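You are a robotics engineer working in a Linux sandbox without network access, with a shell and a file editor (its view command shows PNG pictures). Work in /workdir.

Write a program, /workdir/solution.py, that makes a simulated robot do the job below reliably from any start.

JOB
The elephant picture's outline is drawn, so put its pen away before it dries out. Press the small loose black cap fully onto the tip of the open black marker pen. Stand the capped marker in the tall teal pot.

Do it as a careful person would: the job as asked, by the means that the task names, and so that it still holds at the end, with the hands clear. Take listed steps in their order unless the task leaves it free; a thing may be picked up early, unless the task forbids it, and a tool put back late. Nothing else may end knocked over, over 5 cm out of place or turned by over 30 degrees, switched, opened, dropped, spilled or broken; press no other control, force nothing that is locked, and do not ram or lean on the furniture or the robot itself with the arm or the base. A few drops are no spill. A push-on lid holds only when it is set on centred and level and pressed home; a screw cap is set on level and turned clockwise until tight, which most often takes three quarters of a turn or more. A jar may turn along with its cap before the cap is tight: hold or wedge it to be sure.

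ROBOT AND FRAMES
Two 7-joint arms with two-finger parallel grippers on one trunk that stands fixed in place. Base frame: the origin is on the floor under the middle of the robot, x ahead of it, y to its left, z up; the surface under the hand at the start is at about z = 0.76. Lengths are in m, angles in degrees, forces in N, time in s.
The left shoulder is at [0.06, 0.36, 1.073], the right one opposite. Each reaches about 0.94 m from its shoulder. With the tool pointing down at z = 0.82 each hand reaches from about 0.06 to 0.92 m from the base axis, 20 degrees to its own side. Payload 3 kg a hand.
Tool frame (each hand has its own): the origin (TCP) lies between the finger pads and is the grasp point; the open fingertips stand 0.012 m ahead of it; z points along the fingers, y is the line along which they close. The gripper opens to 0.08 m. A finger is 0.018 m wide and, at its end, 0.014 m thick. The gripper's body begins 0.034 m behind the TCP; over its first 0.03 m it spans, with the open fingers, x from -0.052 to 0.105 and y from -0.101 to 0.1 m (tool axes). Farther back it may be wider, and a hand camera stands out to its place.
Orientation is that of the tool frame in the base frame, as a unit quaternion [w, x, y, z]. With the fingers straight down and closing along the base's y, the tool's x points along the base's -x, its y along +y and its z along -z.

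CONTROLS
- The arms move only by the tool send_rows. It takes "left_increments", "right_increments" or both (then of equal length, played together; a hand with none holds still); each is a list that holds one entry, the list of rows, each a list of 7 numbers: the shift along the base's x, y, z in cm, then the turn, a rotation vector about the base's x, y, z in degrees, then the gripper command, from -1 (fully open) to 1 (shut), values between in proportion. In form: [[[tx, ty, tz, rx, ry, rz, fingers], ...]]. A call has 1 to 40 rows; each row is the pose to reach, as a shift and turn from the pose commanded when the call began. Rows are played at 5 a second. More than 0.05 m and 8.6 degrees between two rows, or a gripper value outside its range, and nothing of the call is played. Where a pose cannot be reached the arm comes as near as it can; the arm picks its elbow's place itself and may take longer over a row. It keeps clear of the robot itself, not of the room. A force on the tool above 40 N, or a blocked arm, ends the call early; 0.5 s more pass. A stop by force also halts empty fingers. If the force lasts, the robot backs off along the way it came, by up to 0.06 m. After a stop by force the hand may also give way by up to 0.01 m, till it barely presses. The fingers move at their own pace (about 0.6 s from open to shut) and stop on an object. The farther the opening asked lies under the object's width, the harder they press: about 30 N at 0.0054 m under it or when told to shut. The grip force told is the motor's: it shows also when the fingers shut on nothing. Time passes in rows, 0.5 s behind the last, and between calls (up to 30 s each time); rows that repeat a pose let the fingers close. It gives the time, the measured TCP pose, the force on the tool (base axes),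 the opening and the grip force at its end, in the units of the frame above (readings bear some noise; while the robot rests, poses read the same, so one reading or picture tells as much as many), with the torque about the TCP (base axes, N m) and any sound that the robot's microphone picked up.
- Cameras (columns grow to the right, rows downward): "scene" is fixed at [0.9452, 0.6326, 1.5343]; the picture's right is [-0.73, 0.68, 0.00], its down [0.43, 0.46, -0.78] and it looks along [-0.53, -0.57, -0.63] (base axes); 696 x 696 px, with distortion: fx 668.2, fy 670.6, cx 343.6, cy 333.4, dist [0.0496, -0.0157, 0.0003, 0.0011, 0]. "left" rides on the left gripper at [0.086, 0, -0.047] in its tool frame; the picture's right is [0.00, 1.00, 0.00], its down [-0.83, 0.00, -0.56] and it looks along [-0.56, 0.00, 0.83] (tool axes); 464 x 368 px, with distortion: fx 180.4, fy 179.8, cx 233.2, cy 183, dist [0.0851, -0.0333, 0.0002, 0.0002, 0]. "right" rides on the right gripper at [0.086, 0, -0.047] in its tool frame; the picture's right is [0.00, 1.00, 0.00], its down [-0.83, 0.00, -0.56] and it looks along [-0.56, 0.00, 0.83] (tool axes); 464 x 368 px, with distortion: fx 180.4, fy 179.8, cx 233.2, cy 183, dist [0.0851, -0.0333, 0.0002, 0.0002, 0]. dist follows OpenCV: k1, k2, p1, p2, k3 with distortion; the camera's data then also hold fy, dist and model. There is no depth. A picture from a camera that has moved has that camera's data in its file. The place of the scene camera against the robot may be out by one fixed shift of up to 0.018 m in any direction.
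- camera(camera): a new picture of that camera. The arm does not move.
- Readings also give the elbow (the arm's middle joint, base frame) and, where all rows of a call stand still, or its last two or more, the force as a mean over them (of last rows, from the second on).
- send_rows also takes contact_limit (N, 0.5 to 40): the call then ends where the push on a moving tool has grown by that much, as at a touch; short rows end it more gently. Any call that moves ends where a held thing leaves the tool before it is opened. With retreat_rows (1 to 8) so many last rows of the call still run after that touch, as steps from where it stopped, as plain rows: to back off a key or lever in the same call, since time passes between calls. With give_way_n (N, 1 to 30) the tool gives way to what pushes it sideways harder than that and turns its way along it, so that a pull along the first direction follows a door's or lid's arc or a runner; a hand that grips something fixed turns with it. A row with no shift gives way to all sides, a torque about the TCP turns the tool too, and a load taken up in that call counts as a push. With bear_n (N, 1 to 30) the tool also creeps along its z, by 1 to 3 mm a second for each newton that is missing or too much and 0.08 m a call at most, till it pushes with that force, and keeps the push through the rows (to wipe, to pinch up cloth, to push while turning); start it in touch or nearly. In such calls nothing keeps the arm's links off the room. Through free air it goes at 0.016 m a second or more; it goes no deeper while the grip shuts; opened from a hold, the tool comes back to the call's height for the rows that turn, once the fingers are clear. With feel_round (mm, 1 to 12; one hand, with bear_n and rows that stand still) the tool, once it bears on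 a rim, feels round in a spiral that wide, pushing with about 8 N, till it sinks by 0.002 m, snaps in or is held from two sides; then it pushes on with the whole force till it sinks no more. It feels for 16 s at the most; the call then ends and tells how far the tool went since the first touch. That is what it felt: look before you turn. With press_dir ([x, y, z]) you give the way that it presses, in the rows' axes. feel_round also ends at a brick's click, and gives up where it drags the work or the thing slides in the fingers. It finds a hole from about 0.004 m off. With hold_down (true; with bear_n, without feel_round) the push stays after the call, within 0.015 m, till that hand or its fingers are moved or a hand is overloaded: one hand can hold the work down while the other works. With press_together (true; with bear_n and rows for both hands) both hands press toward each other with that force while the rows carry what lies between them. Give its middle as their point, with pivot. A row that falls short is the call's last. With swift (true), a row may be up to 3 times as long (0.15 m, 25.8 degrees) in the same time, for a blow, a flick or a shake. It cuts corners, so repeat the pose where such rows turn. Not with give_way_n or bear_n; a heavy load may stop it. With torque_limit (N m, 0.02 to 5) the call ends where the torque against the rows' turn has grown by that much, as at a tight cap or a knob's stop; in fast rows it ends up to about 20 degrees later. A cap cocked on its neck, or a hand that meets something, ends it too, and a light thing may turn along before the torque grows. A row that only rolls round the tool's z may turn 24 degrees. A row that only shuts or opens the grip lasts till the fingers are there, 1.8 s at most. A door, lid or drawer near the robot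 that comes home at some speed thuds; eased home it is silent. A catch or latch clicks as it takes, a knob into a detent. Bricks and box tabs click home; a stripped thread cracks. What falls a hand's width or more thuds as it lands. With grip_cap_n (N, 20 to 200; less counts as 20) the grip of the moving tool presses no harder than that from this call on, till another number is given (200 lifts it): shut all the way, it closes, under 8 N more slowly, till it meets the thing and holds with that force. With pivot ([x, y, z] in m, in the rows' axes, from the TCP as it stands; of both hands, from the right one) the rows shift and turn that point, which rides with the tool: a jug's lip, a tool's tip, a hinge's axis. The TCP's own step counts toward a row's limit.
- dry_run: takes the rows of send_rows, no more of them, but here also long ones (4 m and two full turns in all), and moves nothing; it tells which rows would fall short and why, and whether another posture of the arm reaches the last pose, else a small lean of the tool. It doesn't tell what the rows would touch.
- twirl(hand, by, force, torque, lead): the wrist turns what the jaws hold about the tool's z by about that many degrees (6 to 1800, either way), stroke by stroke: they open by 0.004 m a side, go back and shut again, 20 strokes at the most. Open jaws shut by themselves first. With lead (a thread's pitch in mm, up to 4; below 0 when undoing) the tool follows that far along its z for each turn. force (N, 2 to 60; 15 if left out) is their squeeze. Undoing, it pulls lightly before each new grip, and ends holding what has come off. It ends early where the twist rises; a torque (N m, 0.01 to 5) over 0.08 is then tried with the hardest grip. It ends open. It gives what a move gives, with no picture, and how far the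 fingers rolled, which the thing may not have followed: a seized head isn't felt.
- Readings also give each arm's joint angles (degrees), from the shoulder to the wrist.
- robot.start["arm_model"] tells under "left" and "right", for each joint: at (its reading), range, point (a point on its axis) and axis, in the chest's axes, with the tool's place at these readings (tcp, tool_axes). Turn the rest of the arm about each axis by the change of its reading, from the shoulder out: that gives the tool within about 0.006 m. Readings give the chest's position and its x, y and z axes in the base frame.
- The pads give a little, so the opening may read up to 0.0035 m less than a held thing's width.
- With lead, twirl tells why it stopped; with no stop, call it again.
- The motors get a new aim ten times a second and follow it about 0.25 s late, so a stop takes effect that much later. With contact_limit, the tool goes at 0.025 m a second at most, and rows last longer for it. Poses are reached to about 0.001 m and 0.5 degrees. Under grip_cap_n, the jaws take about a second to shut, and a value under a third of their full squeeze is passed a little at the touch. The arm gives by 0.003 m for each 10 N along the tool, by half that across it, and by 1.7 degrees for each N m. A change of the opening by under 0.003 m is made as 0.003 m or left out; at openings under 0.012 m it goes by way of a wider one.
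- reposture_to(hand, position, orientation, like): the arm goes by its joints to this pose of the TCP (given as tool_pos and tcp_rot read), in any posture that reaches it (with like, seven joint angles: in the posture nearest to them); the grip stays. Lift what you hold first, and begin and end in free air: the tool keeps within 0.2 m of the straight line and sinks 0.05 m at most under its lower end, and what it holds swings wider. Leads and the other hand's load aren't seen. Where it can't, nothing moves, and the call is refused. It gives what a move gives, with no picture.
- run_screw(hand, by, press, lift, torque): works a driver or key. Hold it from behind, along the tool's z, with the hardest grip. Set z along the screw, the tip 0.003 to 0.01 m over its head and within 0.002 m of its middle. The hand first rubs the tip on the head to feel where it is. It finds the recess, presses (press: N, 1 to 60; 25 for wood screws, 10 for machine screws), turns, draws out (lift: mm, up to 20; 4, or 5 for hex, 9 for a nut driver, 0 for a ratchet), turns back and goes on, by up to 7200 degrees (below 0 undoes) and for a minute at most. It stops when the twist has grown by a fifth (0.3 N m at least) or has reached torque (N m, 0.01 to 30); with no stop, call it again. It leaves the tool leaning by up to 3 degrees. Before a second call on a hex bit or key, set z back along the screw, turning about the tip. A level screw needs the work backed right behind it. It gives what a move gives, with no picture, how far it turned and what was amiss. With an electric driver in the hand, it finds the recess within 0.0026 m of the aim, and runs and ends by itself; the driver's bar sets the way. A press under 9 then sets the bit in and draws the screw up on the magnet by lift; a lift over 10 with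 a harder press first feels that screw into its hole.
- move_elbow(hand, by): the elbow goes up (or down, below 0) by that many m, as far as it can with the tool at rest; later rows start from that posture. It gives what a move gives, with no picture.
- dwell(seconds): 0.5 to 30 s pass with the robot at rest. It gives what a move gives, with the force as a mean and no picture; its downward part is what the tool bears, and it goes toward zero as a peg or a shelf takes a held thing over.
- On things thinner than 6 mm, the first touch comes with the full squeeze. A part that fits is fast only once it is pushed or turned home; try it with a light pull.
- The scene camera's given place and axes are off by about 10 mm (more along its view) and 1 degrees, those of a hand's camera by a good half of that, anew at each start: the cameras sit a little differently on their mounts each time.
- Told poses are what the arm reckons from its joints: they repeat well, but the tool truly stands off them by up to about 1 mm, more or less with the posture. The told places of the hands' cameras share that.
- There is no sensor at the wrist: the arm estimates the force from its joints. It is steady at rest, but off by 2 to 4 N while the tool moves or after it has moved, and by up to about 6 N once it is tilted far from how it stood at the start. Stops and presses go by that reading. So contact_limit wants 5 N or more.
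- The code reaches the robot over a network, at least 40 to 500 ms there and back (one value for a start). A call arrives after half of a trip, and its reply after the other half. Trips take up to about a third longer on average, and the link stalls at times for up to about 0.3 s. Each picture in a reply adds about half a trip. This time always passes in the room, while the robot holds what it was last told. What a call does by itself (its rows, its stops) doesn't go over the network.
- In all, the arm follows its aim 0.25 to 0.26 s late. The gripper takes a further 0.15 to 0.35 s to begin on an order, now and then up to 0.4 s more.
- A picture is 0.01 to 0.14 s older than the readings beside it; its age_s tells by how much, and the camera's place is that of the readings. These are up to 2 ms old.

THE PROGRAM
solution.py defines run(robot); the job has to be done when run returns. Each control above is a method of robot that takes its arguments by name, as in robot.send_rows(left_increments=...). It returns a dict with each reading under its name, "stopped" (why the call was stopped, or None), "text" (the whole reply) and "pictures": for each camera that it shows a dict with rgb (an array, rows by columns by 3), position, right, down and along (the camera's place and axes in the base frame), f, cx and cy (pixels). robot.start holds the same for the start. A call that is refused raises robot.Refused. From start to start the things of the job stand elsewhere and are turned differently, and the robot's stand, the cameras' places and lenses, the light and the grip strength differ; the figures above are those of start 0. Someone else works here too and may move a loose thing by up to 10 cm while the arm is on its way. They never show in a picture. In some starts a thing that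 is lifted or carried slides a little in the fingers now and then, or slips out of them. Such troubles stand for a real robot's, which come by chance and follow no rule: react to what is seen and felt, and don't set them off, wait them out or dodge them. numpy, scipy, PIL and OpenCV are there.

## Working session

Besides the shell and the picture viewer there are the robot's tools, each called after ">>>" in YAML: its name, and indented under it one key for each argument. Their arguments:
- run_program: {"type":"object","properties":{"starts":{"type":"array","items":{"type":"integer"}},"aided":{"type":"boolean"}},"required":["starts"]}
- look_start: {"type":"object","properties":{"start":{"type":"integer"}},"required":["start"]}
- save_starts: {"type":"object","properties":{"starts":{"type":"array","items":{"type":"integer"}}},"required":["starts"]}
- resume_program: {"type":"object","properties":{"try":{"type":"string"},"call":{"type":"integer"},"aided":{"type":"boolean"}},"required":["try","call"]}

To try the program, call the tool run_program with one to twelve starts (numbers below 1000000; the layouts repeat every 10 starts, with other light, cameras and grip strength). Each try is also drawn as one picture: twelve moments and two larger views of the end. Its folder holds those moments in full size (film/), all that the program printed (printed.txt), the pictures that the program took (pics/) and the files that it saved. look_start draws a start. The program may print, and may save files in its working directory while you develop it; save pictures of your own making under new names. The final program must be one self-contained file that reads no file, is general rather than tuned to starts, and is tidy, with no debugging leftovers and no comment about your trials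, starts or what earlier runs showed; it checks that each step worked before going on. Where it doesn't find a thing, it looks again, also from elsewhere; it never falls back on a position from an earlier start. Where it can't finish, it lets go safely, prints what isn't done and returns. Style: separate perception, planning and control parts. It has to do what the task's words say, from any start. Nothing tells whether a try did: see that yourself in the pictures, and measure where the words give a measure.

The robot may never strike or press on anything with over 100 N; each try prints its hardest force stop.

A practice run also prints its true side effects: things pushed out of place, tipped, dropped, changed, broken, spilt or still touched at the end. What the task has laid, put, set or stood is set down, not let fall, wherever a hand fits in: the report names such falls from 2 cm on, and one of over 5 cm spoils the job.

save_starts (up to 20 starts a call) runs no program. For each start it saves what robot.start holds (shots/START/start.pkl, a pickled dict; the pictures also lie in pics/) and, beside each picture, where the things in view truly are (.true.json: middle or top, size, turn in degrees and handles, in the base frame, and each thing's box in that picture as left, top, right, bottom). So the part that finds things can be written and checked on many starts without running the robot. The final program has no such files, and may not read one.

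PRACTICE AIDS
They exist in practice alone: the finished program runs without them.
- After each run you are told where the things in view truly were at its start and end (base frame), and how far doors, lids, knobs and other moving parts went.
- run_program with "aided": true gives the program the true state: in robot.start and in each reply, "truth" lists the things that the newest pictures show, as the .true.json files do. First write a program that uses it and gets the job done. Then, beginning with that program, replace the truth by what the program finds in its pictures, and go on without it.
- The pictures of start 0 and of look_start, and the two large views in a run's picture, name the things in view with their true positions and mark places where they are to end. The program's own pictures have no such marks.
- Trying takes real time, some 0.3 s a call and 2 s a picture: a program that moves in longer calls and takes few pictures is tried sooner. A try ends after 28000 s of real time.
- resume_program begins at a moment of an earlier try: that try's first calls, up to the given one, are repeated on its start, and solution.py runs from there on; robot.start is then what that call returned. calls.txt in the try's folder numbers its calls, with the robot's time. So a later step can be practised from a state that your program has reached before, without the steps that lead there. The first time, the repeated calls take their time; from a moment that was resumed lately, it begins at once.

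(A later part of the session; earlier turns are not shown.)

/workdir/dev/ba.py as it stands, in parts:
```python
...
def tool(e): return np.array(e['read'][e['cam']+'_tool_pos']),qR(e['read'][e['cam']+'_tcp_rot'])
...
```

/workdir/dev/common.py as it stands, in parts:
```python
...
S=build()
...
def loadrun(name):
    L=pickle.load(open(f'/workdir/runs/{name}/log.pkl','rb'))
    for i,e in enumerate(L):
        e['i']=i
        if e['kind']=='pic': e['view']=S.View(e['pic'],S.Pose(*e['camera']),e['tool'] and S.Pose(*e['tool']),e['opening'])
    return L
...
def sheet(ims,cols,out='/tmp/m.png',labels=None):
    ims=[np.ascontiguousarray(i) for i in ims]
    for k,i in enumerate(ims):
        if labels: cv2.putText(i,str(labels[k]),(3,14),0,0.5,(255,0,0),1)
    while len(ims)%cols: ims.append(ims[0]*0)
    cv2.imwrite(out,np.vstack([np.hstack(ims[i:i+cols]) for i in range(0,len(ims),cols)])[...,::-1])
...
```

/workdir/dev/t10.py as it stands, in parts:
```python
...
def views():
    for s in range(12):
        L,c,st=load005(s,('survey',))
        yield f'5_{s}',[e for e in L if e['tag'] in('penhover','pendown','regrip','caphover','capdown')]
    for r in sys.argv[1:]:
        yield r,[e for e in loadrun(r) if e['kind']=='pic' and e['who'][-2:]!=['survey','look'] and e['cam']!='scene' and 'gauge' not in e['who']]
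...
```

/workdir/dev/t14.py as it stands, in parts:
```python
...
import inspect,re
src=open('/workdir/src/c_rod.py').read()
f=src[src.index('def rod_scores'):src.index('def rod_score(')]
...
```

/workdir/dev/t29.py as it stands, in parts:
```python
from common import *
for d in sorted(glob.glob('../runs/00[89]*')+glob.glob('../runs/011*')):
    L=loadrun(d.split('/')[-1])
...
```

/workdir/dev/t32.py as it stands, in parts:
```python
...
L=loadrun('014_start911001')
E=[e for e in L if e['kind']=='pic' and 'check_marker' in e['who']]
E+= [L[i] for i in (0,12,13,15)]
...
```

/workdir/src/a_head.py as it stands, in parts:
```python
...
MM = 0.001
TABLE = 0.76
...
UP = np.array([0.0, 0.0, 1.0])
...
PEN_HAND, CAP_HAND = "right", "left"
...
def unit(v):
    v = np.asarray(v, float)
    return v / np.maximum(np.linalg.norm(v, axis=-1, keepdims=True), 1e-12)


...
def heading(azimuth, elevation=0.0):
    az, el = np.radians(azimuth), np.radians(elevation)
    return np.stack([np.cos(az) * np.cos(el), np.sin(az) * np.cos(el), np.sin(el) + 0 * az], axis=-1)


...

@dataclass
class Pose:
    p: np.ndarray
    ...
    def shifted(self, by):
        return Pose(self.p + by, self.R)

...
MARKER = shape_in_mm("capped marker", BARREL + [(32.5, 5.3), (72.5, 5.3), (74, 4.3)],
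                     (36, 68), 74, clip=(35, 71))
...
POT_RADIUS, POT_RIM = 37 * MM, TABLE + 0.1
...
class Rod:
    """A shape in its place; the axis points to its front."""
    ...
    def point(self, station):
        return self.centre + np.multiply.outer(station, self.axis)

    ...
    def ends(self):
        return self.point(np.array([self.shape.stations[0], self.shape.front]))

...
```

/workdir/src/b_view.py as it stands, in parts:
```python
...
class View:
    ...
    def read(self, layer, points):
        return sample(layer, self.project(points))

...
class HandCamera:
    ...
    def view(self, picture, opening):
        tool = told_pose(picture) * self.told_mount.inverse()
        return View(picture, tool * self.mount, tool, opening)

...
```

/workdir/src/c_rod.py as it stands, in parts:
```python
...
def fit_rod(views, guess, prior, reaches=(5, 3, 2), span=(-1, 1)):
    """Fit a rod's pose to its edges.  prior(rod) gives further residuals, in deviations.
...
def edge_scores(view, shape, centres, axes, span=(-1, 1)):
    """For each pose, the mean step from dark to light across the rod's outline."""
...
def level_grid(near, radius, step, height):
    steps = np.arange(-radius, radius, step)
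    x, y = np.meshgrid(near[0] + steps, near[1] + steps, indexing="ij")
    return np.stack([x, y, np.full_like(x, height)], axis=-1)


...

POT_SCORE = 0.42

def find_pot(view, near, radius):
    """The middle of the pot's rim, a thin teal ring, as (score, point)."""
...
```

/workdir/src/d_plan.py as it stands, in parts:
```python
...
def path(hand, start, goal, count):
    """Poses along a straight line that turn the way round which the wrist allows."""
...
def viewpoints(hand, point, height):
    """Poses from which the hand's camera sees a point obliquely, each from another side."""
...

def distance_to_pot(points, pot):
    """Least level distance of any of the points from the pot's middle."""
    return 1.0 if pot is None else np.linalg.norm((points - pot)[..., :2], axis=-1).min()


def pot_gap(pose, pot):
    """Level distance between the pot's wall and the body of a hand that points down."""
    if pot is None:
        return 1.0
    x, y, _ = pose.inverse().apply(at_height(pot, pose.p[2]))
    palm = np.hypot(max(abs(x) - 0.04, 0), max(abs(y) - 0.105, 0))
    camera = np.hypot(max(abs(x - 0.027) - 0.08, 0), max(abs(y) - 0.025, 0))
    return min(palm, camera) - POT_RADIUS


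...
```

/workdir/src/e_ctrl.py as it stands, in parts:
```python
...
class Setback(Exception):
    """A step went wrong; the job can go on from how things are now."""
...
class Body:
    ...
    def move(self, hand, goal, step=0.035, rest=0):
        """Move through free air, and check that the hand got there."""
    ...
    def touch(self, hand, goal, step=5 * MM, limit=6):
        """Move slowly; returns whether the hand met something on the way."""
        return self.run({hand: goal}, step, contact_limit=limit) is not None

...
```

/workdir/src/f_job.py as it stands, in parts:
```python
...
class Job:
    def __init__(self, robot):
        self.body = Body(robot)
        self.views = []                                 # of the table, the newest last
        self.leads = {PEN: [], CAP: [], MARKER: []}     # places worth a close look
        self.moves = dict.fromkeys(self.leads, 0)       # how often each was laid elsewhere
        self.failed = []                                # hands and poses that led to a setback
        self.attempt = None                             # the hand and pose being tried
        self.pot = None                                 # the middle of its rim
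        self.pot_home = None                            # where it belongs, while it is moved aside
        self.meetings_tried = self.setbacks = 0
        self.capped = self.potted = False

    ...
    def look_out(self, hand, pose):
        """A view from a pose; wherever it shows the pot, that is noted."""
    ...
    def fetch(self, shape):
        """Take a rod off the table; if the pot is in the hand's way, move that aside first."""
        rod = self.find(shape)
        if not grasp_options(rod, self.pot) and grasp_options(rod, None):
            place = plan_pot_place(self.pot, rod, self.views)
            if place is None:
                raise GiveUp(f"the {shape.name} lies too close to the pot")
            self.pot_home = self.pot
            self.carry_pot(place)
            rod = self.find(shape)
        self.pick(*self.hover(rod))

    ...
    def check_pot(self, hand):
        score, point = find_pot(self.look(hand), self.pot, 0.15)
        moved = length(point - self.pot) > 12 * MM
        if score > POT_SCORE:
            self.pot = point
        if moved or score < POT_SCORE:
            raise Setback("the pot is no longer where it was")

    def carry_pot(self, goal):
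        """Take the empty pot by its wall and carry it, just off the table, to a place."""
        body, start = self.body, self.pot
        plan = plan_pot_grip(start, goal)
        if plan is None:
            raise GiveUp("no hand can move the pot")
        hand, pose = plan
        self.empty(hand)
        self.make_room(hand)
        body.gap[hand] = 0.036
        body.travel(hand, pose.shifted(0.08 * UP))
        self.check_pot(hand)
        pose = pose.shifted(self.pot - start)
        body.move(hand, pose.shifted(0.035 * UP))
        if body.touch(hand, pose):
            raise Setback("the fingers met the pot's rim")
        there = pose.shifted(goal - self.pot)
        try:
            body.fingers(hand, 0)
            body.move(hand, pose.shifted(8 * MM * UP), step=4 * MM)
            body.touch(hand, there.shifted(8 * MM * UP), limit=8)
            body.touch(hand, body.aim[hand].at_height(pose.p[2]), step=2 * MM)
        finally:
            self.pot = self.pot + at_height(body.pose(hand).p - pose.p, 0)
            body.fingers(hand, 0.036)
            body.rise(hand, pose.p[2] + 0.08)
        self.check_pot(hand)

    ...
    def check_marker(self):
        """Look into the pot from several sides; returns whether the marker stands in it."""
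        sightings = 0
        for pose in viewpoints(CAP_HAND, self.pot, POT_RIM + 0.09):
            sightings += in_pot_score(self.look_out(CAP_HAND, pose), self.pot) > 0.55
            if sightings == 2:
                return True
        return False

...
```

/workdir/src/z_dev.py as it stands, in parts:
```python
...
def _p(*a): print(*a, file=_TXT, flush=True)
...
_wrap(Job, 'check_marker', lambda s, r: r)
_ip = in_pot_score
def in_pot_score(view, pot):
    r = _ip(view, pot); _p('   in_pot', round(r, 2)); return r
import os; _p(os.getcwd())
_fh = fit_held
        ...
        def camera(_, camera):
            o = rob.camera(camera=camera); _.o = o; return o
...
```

View /tmp/m.png

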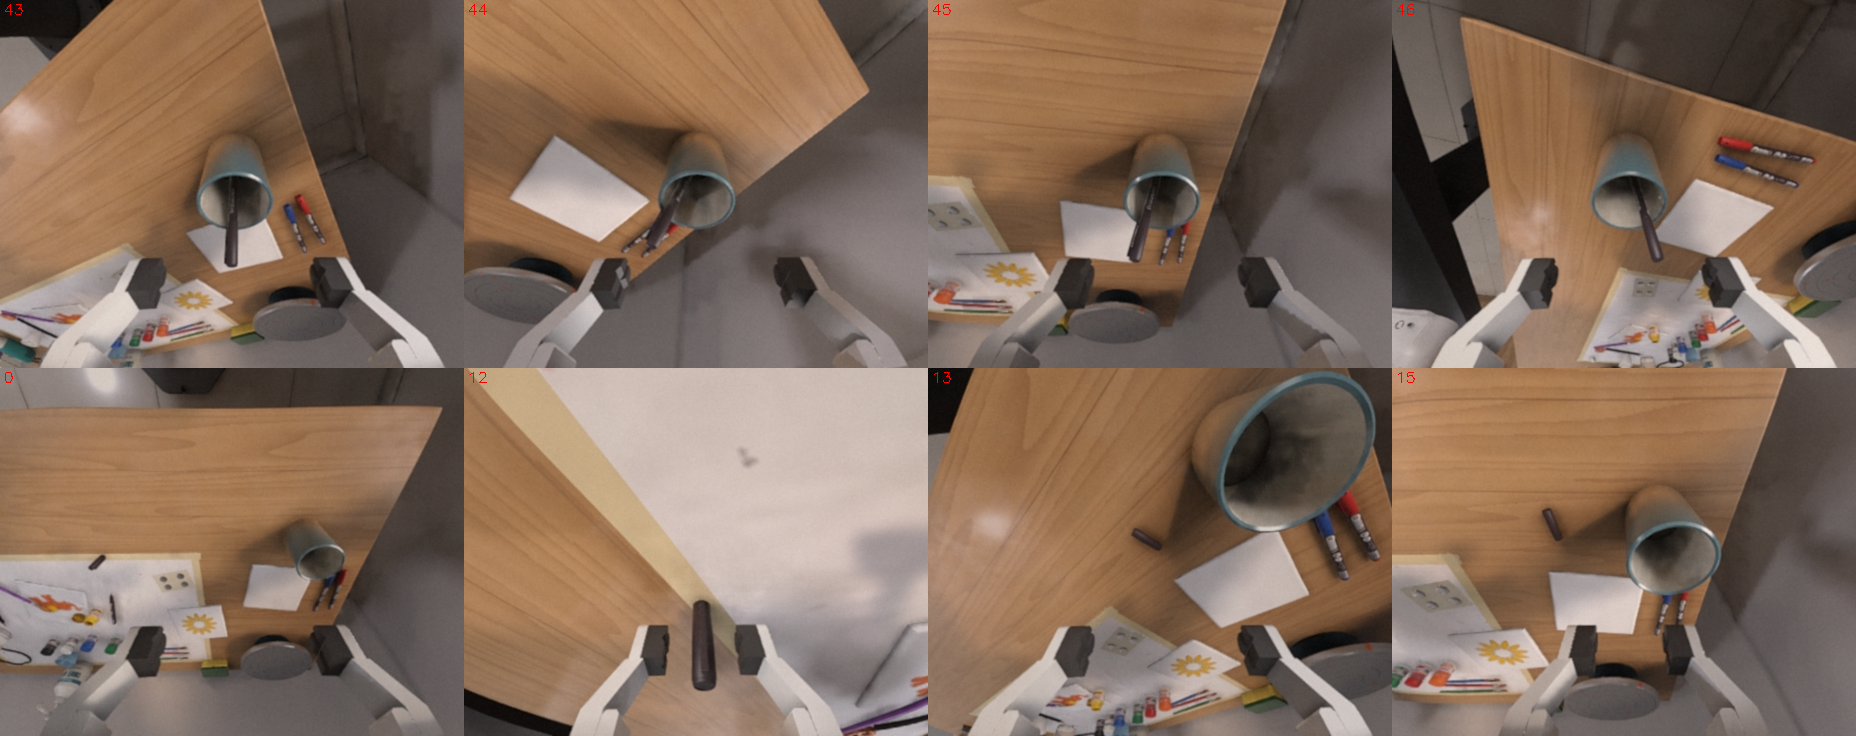

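```bash
cd /workdir; ls runs/014_start911001/film; sed -n 60,85p runs/014_start911001/calls.txt | cut -c1-260; python - <<'E'
import sys; sys.path.insert(0,'dev')
from common import *
import glob
fs=sorted(glob.glob('runs/014_start911001/film/*.png'))
ims=[cv2.resize(cv2.imread(f)[...,::-1],(620,620)) for f in fs[:6]]
sheet(ims,3,labels=[f.split('/')[-1] for f in fs[:6]])
E
```

```text
00_0s.png
01_20s.png
02_44s.png
03_62s.png
04_82s.png
05_105s.png
06_128s.png
07_163s.png
08_199s.png
09_238s.png
10_310s.png
11_356s.png
60 99.9 s send_rows
61 101.7 s send_rows
62 102.9 s send_rows
63 105.1 s send_rows
64 105.3 s camera
65 108.6 s send_rows
66 108.9 s camera
67 112.0 s send_rows
68 112.3 s camera
69 113.6 s send_rows
70 116.0 s send_rows
71 117.8 s send_rows
72 119.2 s send_rows
73 128.0 s send_rows
74 129.8 s send_rows
75 131.7 s send_rows
76 133.3 s send_rows
77 133.6 s camera
78 135.9 s send_rows
79 136.2 s camera
80 139.3 s send_rows
81 139.6 s camera
82 146.2 s send_rows
83 147.6 s send_rows
84 147.8 s camera
85 149.7 s send_rows
```

View /tmp/m.png

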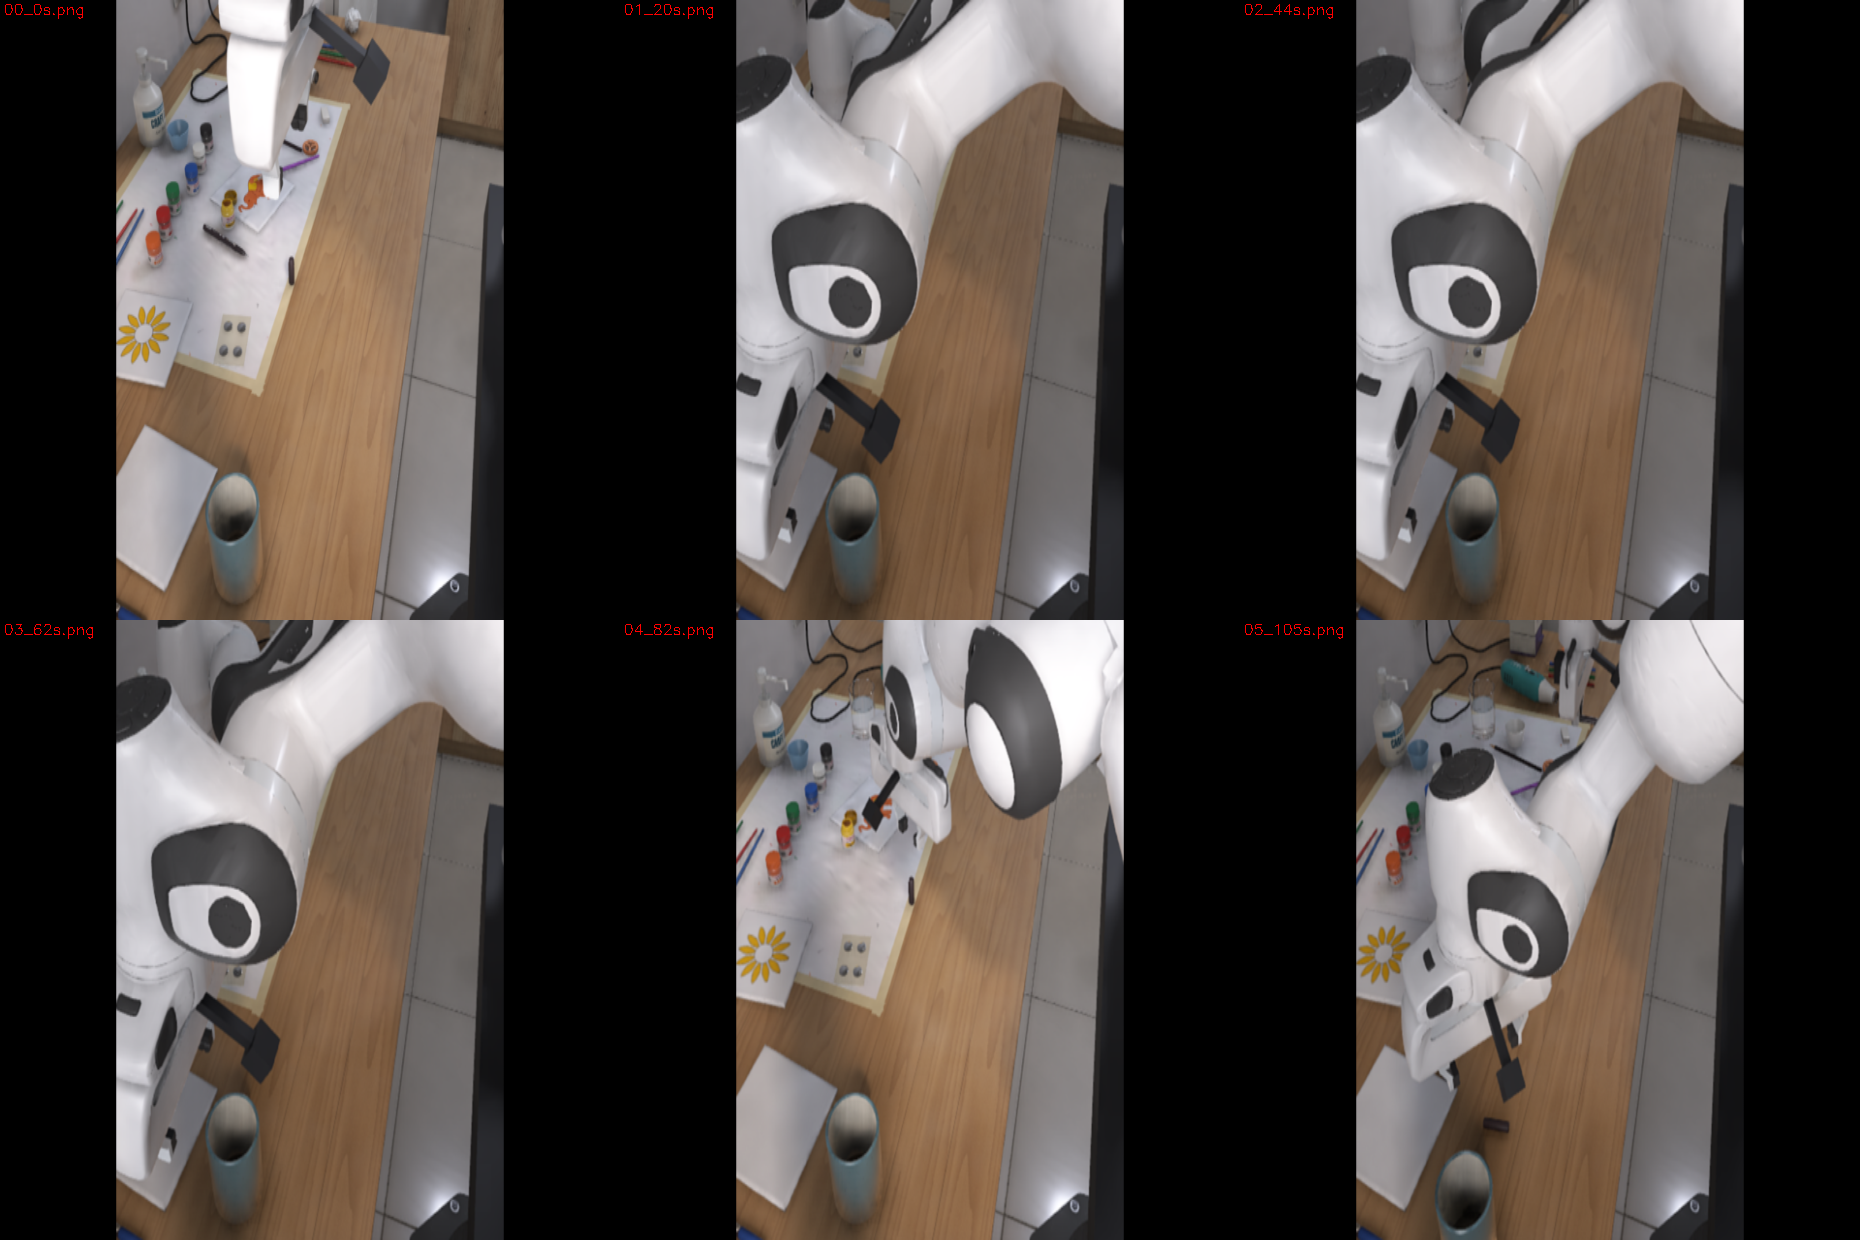

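```bash
cd /workdir; printf 'def run(robot):\n    print(robot.start["t"], robot.start["left_tool_pos"])\n' > solution.py; sed -n 52,62p runs/014_start911001/calls.txt
```

```text
52 87.3 s send_rows
53 87.6 s camera
54 88.7 s send_rows
55 90.5 s send_rows
56 92.0 s send_rows
57 93.2 s send_rows
58 97.2 s send_rows
59 98.2 s send_rows
60 99.9 s send_rows
61 101.7 s send_rows
62 102.9 s send_rows
```

>>> resume_program:
  try: "014_start911001"
  call: 61
  aided: true

```text
start 911001: the program ran to its end; ended at 102 s after 0 calls; force stops 0; side effects: black marker is still touched; picture: runs/015_start911001/film.png
truly, at the start (base frame, m): marker pen middle [0.743, -0.129, 0.765], turned 75.0 degrees; brush pot middle [0.516, 0.341, 0.81], turned 19.0 degrees; marker cap middle [0.57, -0.089, 0.781], turned -90.0 degrees; stick-on mirror middle [0.641, 0.026, 0.762], turned -90.0 degrees; stick-on mirror middle [0.668, 0.031, 0.762], turned -90.0 degrees; paint jar middle [0.758, -0.177, 0.779], turned -118.0 degrees; backing card middle [0.65, 0.05, 0.76], turned -78.0 degrees
truly, at the end (base frame, m): marker pen middle [0.518, -0.35, 0.911], turned 90.0 degrees; brush pot middle [0.516, 0.341, 0.81], turned 19.0 degrees; marker cap middle [0.514, 0.269, 0.765], turned 99.0 degrees; flat paintbrush middle [0.668, -0.353, 0.767], turned 45.0 degrees; tape roll middle [0.63, -0.437, 0.763], turned 96.0 degrees; blank board middle [0.68, 0.31, 0.762], turned -97.0 degrees; marker cap middle [0.642, 0.434, 0.766], turned 85.0 degrees; marker cap middle [0.632, 0.46, 0.766], turned 92.0 degrees; elephant picture middle [0.731, -0.271, 0.762], turned -107.0 degrees; pencil middle [0.734, -0.442, 0.763], turned -14.0 degrees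; eraser middle [0.62, -0.55, 0.766], turned -65.0 degrees; blue marker pen middle [0.695, 0.43, 0.766], turned 85.0 degrees; stick-on mirror middle [0.632, 0.069, 0.762], turned -90.0 degrees; red marker pen middle [0.685, 0.462, 0.766], turned 92.0 degrees; mixing cup middle [0.75, -0.495, 0.776], turned -90.0 degrees; backing card middle [0.65, 0.05, 0.76], turned -78.0 degrees
101.7 [0.5254, 0.2818, 0.8952]
```

>>> resume_program:
  try: "014_start911001"
  call: 62
  aided: true

```text
start 911001: the program ran to its end; ended at 103 s after 0 calls; force stops 0; side effects: black marker is still touched; picture: runs/016_start911001/film.png
truly, at the start (base frame, m): marker pen middle [0.743, -0.129, 0.765], turned 75.0 degrees; brush pot middle [0.516, 0.341, 0.81], turned 19.0 degrees; marker cap middle [0.57, -0.089, 0.781], turned -90.0 degrees; stick-on mirror middle [0.641, 0.026, 0.762], turned -90.0 degrees; stick-on mirror middle [0.668, 0.031, 0.762], turned -90.0 degrees; paint jar middle [0.758, -0.177, 0.779], turned -118.0 degrees; backing card middle [0.65, 0.05, 0.76], turned -78.0 degrees
truly, at the end (base frame, m): marker pen middle [0.518, -0.349, 0.911], turned 90.0 degrees; brush pot middle [0.516, 0.341, 0.81], turned 19.0 degrees; marker cap middle [0.514, 0.269, 0.765], turned 99.0 degrees; flat paintbrush middle [0.668, -0.353, 0.767], turned 45.0 degrees; tape roll middle [0.63, -0.437, 0.763], turned 96.0 degrees; blank board middle [0.68, 0.31, 0.762], turned -97.0 degrees; marker cap middle [0.642, 0.434, 0.766], turned 85.0 degrees; elephant picture middle [0.731, -0.271, 0.762], turned -107.0 degrees; pencil middle [0.734, -0.442, 0.763], turned -14.0 degrees; eraser middle [0.62, -0.55, 0.766], turned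 -65.0 degrees; blue marker pen middle [0.695, 0.43, 0.766], turned 85.0 degrees; stick-on mirror middle [0.632, 0.069, 0.762], turned -90.0 degrees; red marker pen middle [0.685, 0.462, 0.766], turned 92.0 degrees; stick-on mirror middle [0.659, 0.074, 0.762], turned -90.0 degrees; mixing cup middle [0.75, -0.495, 0.776], turned -90.0 degrees; paint jar lid middle [0.772, -0.227, 0.77], turned -90.0 degrees
102.9 [0.5254, 0.2814, 0.9198]
```

>>> resume_program:
  try: "014_start911001"
  call: 63
  aided: true

```text
start 911001: the program ran to its end; ended at 105 s after 0 calls; force stops 0; side effects: black marker is still touched; picture: runs/017_start911001/film.png
truly, at the start (base frame, m): marker pen middle [0.743, -0.129, 0.765], turned 75.0 degrees; brush pot middle [0.516, 0.341, 0.81], turned 19.0 degrees; marker cap middle [0.57, -0.089, 0.781], turned -90.0 degrees; stick-on mirror middle [0.641, 0.026, 0.762], turned -90.0 degrees; stick-on mirror middle [0.668, 0.031, 0.762], turned -90.0 degrees; paint jar middle [0.758, -0.177, 0.779], turned -118.0 degrees; backing card middle [0.65, 0.05, 0.76], turned -78.0 degrees
truly, at the end (base frame, m): marker pen middle [0.518, -0.349, 0.911], turned 90.0 degrees; brush pot middle [0.503, 0.4, 0.81], turned 19.0 degrees; marker cap middle [0.514, 0.269, 0.765], turned 99.0 degrees; flat paintbrush middle [0.668, -0.353, 0.767], turned 45.0 degrees; tape roll middle [0.63, -0.437, 0.763], turned 96.0 degrees; blank board middle [0.68, 0.31, 0.762], turned -97.0 degrees; marker cap middle [0.642, 0.434, 0.766], turned 85.0 degrees; elephant picture middle [0.731, -0.271, 0.762], turned -107.0 degrees; pencil middle [0.734, -0.442, 0.763], turned -14.0 degrees; eraser middle [0.62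, -0.55, 0.766], turned -65.0 degrees; blue marker pen middle [0.695, 0.43, 0.766], turned 85.0 degrees; red marker pen middle [0.685, 0.462, 0.766], turned 92.0 degrees; mixing cup middle [0.75, -0.495, 0.776], turned -90.0 degrees; paint jar lid middle [0.772, -0.227, 0.77], turned -90.0 degrees; stick-on mirror middle [0.632, 0.069, 0.762], turned -90.0 degrees; paint jar middle [0.758, -0.177, 0.779], turned -118.0 degrees
105.1 [0.5082, 0.3025, 0.92]
```

```bash
cd /workdir/dev; cat > t33.py <<'E'
from common import *
ims=[];lab=[]
for run,idx in (('014_start911006',(14,15,16,17,18,19)),('014_start902019',None)):
    L=loadrun(run)
    if idx is None: idx=[e['i'] for e in L if e['kind']=='pic' and 'check_pot' in e['who'] and 195<e['t']<215]
    for i in idx:
        e=L[i]; sc,p=S.find_pot(e['view'],*S.WHOLE_TABLE); print(run,i,e['t'],e['who'][-3:],round(sc,2),p*1000,e['view'].tool.p*1000)
        ims.append(e['pic']['rgb']); lab.append(i)
sheet(ims,4,labels=lab)
E
python t33.py
```

```text
014_start911006 14 115.3 ['inspect', 'look_out', 'look'] 0.43 [420.  88. 860.] [354.48  59.74 920.39]
014_start911006 15 117.7 ['carry_pot', 'check_pot', 'look'] 0.82 [422.  88. 860.] [438.65 119.12 931.8 ]
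014_start911006 16 125.2 ['inspect', 'look_out', 'look'] 0.4 [478. 116. 860.] [363.79  76.15 919.43]
014_start911006 17 128.7 ['inspect', 'look_out', 'look'] 0.17 [596.  20. 860.] [344.51  55.67 919.33]
014_start911006 18 131.9 ['carry_pot', 'check_pot', 'look'] 0.58 [478. 116. 860.] [440.45 118.95 931.5 ]
014_start911006 19 133.6 ['carry_pot', 'check_pot', 'look'] 0.86 [480. 116. 860.] [496.33 147.22 931.6 ]
014_start902019 25 203.6 ['carry_pot', 'check_pot', 'look'] 0.87 [558. -26. 860.] [575.98 -54.37 931.64]
014_start902019 26 209.4 ['carry_pot', 'check_pot', 'look'] 0.87 [532. -68. 860.] [575.9  -56.34 931.41]
014_start902019 27 211.1 ['carry_pot', 'check_pot', 'look'] 0.8 [532. -68. 860.] [549.77 -98.75 931.82]
```

View /tmp/m.png

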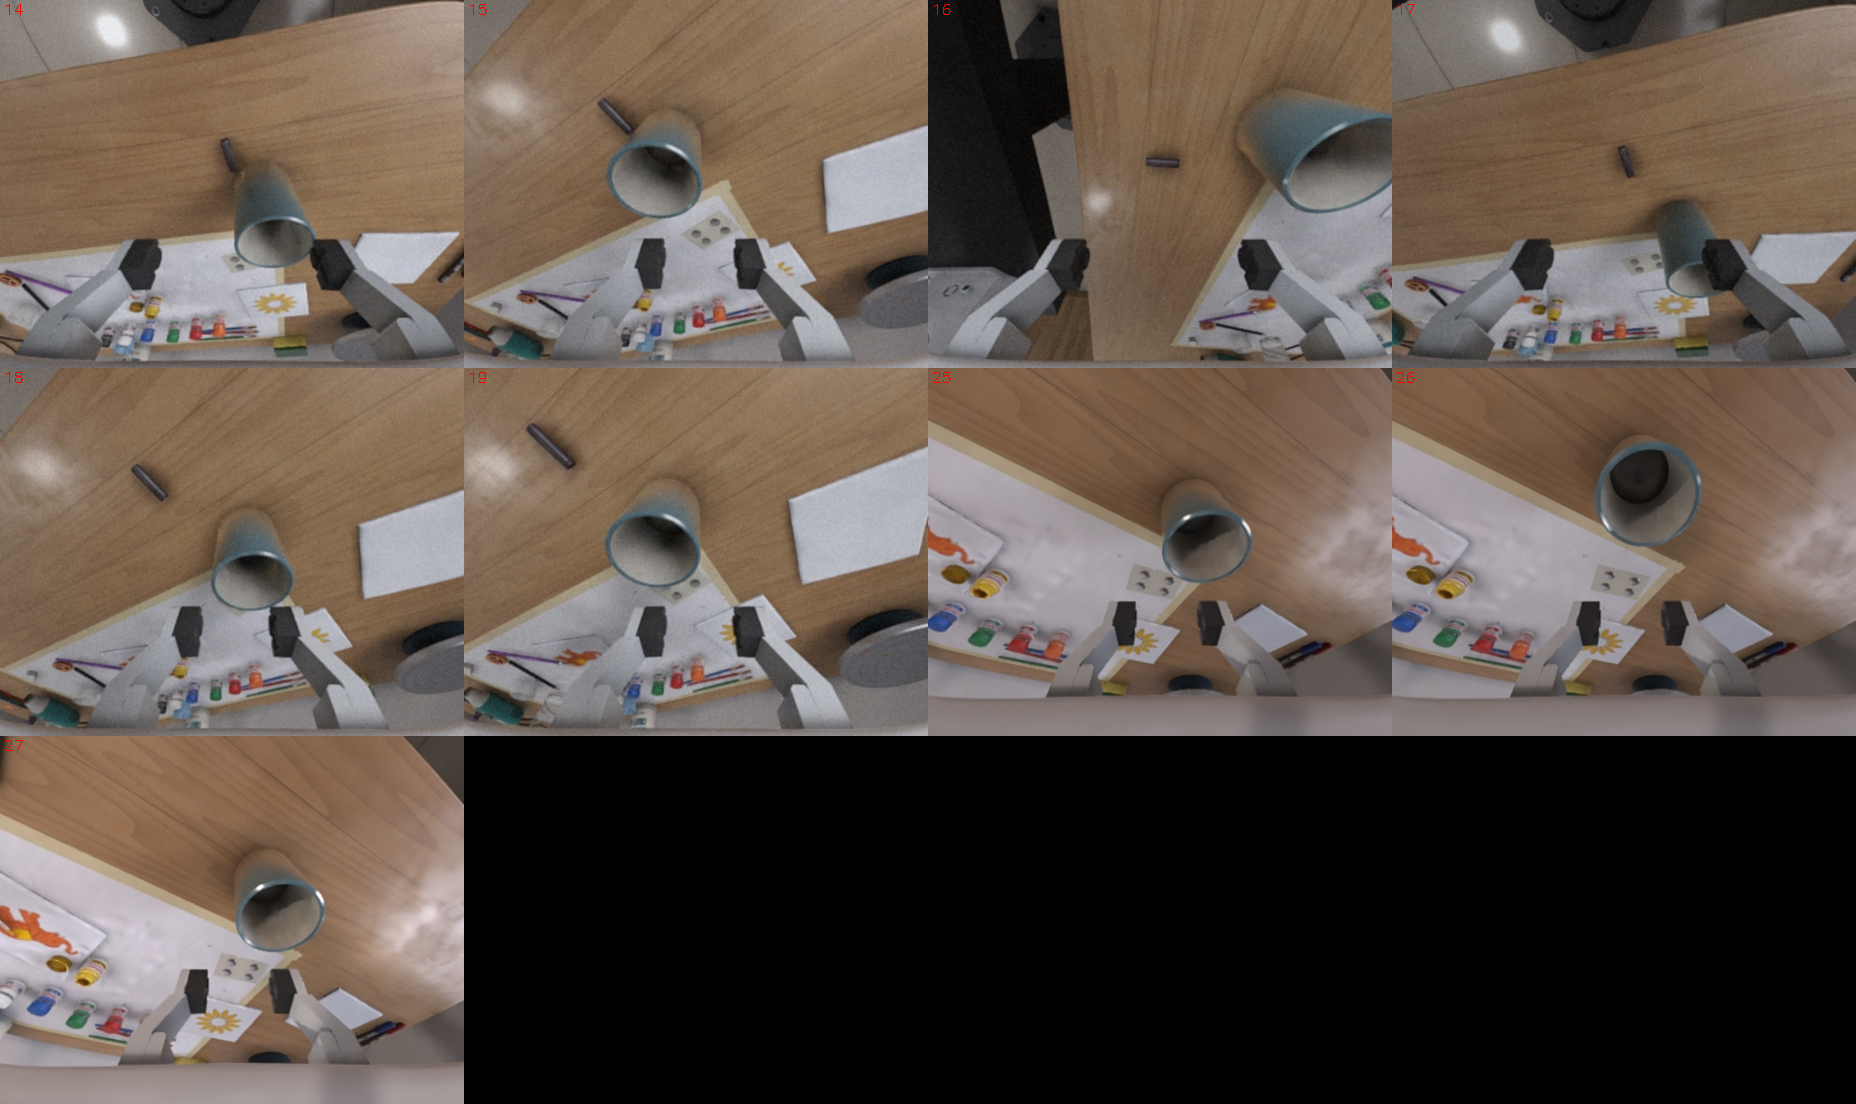

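```bash
cd /workdir/dev; cat > t34.py <<'E'
from common import *
from S import *
def in_pot_scores(view, pot, span):
    feet = level_grid(pot, 0.028, 7 * MM, TABLE + 4 * MM).reshape(-1, 3)
    rims = np.concatenate([pot + heading(np.arange(0, 360, 2)) * (POT_RADIUS - inset * MM) for inset in (4, 7, 10)])
    out=[]
    for foot in feet[np.linalg.norm((feet - pot)[:, :2], axis=1) < 0.03]:
        axes = unit(rims - foot)
        end_on = abs((unit(rims - view.camera.p) * axes).sum(axis=1)) > 0.95
        out.append(edge_scores(view, MARKER, foot - MARKER.stations[0] * axes, axes, span) * ~end_on / 0.7)
    return np.concatenate(out)
for d in sorted(glob.glob('../runs/00[89]*')+glob.glob('../runs/01[0-4]*')):
    try: L=loadrun(d.split('/')[-1])
    except Exception: continue
    V=[e['view'] for e in L if e['kind']=='pic' and 'check_marker' in e['who']]
    if not V: continue
    sc,p=max((find_pot(v,v.tool.p,0.15) for v in V),key=lambda x:x[0]); t=time.time()
    o=[]
    for span in ((0.02,1),):
        A=np.array([in_pot_scores(v,p,span) for v in V])
        o.append((A.max(axis=1).round(2),[round(np.sort(A[:k],axis=0)[-2].max(),2) for k in range(2,len(V)+1)]))
    print(d[8:],o,round(time.time()-t,1))
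E
python t34.py | sed 's/np.float64//g;s/array//g'
```

```text
009_start0 [(([0.81]), [])] 0.3
009_start1 [(([0.9]), [])] 0.3
009_start3 [(([0.93]), [])] 0.3
009_start5 [(([0.94]), [])] 0.3
011_start901000 [(([0.52]), [])] 0.3
011_start902001 [(([0.71]), [])] 0.3
011_start903002 [(([0.87]), [])] 0.3
011_start904003 [(([0.91]), [])] 0.3
011_start905004 [(([0.79]), [])] 0.3
011_start906005 [(([0.67]), [])] 0.3
012_start906005 [(([0.75, 0.42, 0.6 , 0.67, 0.37]), [(0.2), (0.3), (0.35), (0.35)])] 1.6
012_start907006 [(([0.7 , 0.84]), [(0.59)])] 0.6
012_start908007 [(([0.87, 0.66]), [(0.66)])] 0.7
013_start910009 [(([0.87, 0.75]), [(0.68)])] 0.7
014_start902019 [(([0.72, 0.59]), [(0.54)])] 0.6
014_start911001 [(([0.8 , 0.49, 0.54, 0.69]), [(0.46), (0.54), (0.64)])] 1.3
014_start911006 [(([0.9 , 0.84]), [(0.82)])] 0.7
014_start912003 [(([0.45, 0.59]), [(0.31)])] 0.7
```

```bash
cd /workdir/dev; cat > t34.py <<'E'
from common import *
from S import *
def in_pot(views, pot):
    feet = level_grid(pot, 0.028, 7 * MM, TABLE + 4 * MM).reshape(-1, 1, 3)
    feet = feet[np.linalg.norm((feet - pot)[:, 0, :2], axis=1) < 0.03]
    rims = np.concatenate([pot + heading(np.arange(0, 360, 3)) * (POT_RADIUS - inset * MM) for inset in (6, 9)])
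    axes = unit(rims - feet).reshape(-1,3)
    centres = np.repeat(feet[:,0],len(rims),axis=0) - MARKER.stations[0] * axes
    span=(0.02,1)
    scores=[edge_scores(view, MARKER, centres, axes, span) * (abs((unit(centres - view.camera.p) * axes).sum(axis=1)) < 0.95) for view in views]
    best=np.argmax(np.sort(scores,axis=0)[-2:].sum(axis=0)+np.sort(scores,axis=0)[-2])
    def prior(rod): return np.array([(rod.ends[0][2]-TABLE-4*MM)/(3*MM)])
    rod,shares=fit_rod(views,Rod(MARKER,centres[best],axes[best]),prior,span=span)
    at_rim=rod.point((POT_RIM-rod.centre[2])/rod.axis[2])
    return np.round(shares,2),round(distance_to_pot(at_rim,pot)*1000,1),round(distance_to_pot(rod.ends[0],pot)*1000,1),round(rod.ends[0][2]*1000,1)
for d in sorted(glob.glob('../runs/00[89]*')+glob.glob('../runs/01[0-4]*')):
    try: L=loadrun(d.split('/')[-1])
    except Exception: continue
    V=[e['view'] for e in L if e['kind']=='pic' and 'check_marker' in e['who']]
    if not V: continue
    sc,p=max((find_pot(v,v.tool.p,0.15) for v in V),key=lambda x:x[0]); t=time.time()
    if len(V)==1: V=V*2
    print(d[8:],[in_pot(V[:k],p) for k in range(2,len(V)+1)],round(time.time()-t,1))
E
python t34.py | sed 's/np.float64//g;s/array//g'
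```

```text
009_start0 [(([1., 1.]), (34.1), (6.5), (763.2))] 0.4
009_start1 [(([1., 1.]), (28.7), (6.2), (764.9))] 0.3
009_start3 [(([1., 1.]), (29.0), (11.2), (765.8))] 0.3
009_start5 [(([1., 1.]), (27.8), (11.8), (766.0))] 0.3
011_start901000 [(([0.98, 0.98]), (27.6), (16.2), (766.2))] 0.4
011_start902001 [(([1., 1.]), (27.4), (13.6), (765.7))] 0.3
011_start903002 [(([1., 1.]), (30.1), (13.1), (765.6))] 0.4
011_start904003 [(([0.98, 0.98]), (25.7), (6.3), (766.6))] 0.3
011_start905004 [(([1., 1.]), (29.7), (7.2), (765.5))] 0.3
011_start906005 [(([0.84, 0.84]), (39.5), (23.1), (762.5))] 0.4
012_start906005 [(([0.61, 0.36]), (37.2), (4.8), (760.0)), (([0.69, 0.13, 0.33]), (26.5), (45.8), (766.7)), (([0.41, 0.18, 0.33, 0.64]), (27.6), (28.0), (764.7)), (([0.41, 0.21, 0.34, 0.64, 0.02]), (27.5), (25.9), (764.3))] 2.9
012_start907006 [(([1.  , 0.88]), (27.4), (0.2), (766.8))] 0.4
012_start908007 [(([1.  , 0.97]), (28.3), (5.5), (765.7))] 0.3
013_start910009 [(([1.  , 0.97]), (31.8), (7.7), (764.8))] 0.3
014_start902019 [(([1.  , 0.97]), (27.7), (5.4), (766.6))] 0.3
014_start911001 [(([0.95, 0.66]), (31.0), (8.1), (763.9)), (([0.95, 0.75, 0.87]), (30.9), (9.0), (764.0)), (([0.95, 0.77, 0.89, 1.  ]), (30.4), (5.3), (764.7))] 1.6
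014_start911006 [(([1., 1.]), (31.9), (4.0), (765.3))] 0.3
014_start912003 [(([0.36, 0.7 ]), (27.1), (28.5), (765.4))] 0.4
```

```bash
cd /workdir; python - <<'E'
import re
p='src/c_rod.py'; s=open(p).read()
a=s.index('def in_pot_score'); b=s.index('POT_SCORE = 0.42')
s=s[:a]+'''def stands_in_pot(views, pot):
    """Whether two of the views agree on a marker that rises from the pot's floor over its rim."""
    floor, span = TABLE + 4 * MM, (20 * MM, 1)
    feet = level_grid(pot, 0.028, 7 * MM, floor).reshape(-1, 3)
    feet = feet[np.linalg.norm((feet - pot)[:, :2], axis=1) < 0.03]
    rims = np.concatenate([pot + heading(np.arange(0, 360, 3)) * (POT_RADIUS - inset * MM)
                           for inset in (6, 9)])
    axes = unit(rims - feet[:, None]).reshape(-1, 3)
    centres = np.repeat(feet, len(rims), axis=0) - MARKER.stations[0] * axes
    scores = []
    for view in views:
        end_on = abs((unit(centres - view.camera.p) * axes).sum(axis=1)) > 0.95
        scores.append(edge_scores(view, MARKER, centres, axes, span) * ~end_on)
    best = np.argmax([2, 1] @ np.sort(scores, axis=0)[-2:])
    rod, shares = fit_rod(views, Rod(MARKER, centres[best], axes[best]),
                          lambda rod: (rod.ends[0, 2:] - floor) / (3 * MM), span=span)
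    at_rim = rod.point((POT_RIM - rod.centre[2]) / rod.axis[2])
    return sorted(shares)[-2] > 0.62 and distance_to_pot(at_rim, pot) < POT_RADIUS - 2 * MM


'''+s[b:]
open(p,'w').write(s)
p='src/d_plan.py'; s=open(p).read()
a=s.index('def distance_to_pot'); b=s.index('def pot_gap')
fn=s[a:b]; s=s[:a]+s[b:]; open(p,'w').write(s)
p='src/a_head.py'; s=open(p).read()
s=s.replace('@dataclass\nclass Pose:',fn+'@dataclass\nclass Pose:'); open(p,'w').write(s)
p='src/f_job.py'; s=open(p).read()
s=s.replace('''        sightings = 0
        for pose in viewpoints(CAP_HAND, self.pot, POT_RIM + 0.09):
            sightings += in_pot_score(self.look_out(CAP_HAND, pose), self.pot) > 0.55
            if sightings == 2:
                return True
''','''        views = []
        for pose in viewpoints(CAP_HAND, self.pot, POT_RIM + 0.09):
            views.append(self.look_out(CAP_HAND, pose))
            if len(views) > 1 and stands_in_pot(views, self.pot):
                return True
''')
s=s.replace('''            self.pot_home = self.pot
            self.carry_pot(place)''','''            self.carry_pot(place)''')
s=s.replace('''        body.move(hand, pose.shifted(0.035 * UP))
        if body.touch(hand, pose):
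            raise Setback("the fingers met the pot's rim")
        there = pose.shifted(goal - self.pot)
''','''        body.move(hand, pose.shifted(0.035 * UP))
        there = pose.shifted(goal - self.pot)
        self.check_pot(hand)
        if body.touch(hand, pose):
            raise Setback("the fingers met the pot's rim")
        if self.pot_home is None:
            self.pot_home = self.pot
''')
open(p,'w').write(s)
p='src/z_dev.py'; s=open(p).read()
s=s.replace('''_ip = in_pot_score
def in_pot_score(view, pot):
    r = _ip(view, pot); _p('   in_pot', round(r, 2)); return r
''','''_ip = stands_in_pot
def stands_in_pot(views, pot):
    r = _ip(views, pot); _p('   in_pot', len(views), r); return r
_fp = find_pot
def find_pot(view, near, radius):
    r = _fp(view, near, radius)
    if r[0] > 0.2 or radius < 0.3: _p('   pot', round(r[0], 2), r[1][:2] * 1000)
    return r
''')
open(p,'w').write(s)
E
./mk.sh src/z_dev.py src/z_fault.py; cat mk.sh; cat dev/sum.sh
```

```text
1876 solution.py
#!/bin/sh
# ./mk.sh [extra files]: join the parts into solution.py
cd /workdir; cat src/[a-y]_*.py "$@" > solution.py; python3 -m py_compile solution.py && wc -l solution.py
#!/bin/sh
# short view of runs' logs
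for d in "$@"; do echo "== $d"; grep -E "! |fit_held|< slide_on|< press|< relax|bear_n|in_pot |heard|FAULT|NOTE|< inspect None" runs/$d/dev.txt | sed -e 's/dict_keys//; s/array//g; s/  */ /g' | cut -c1-170; done
```

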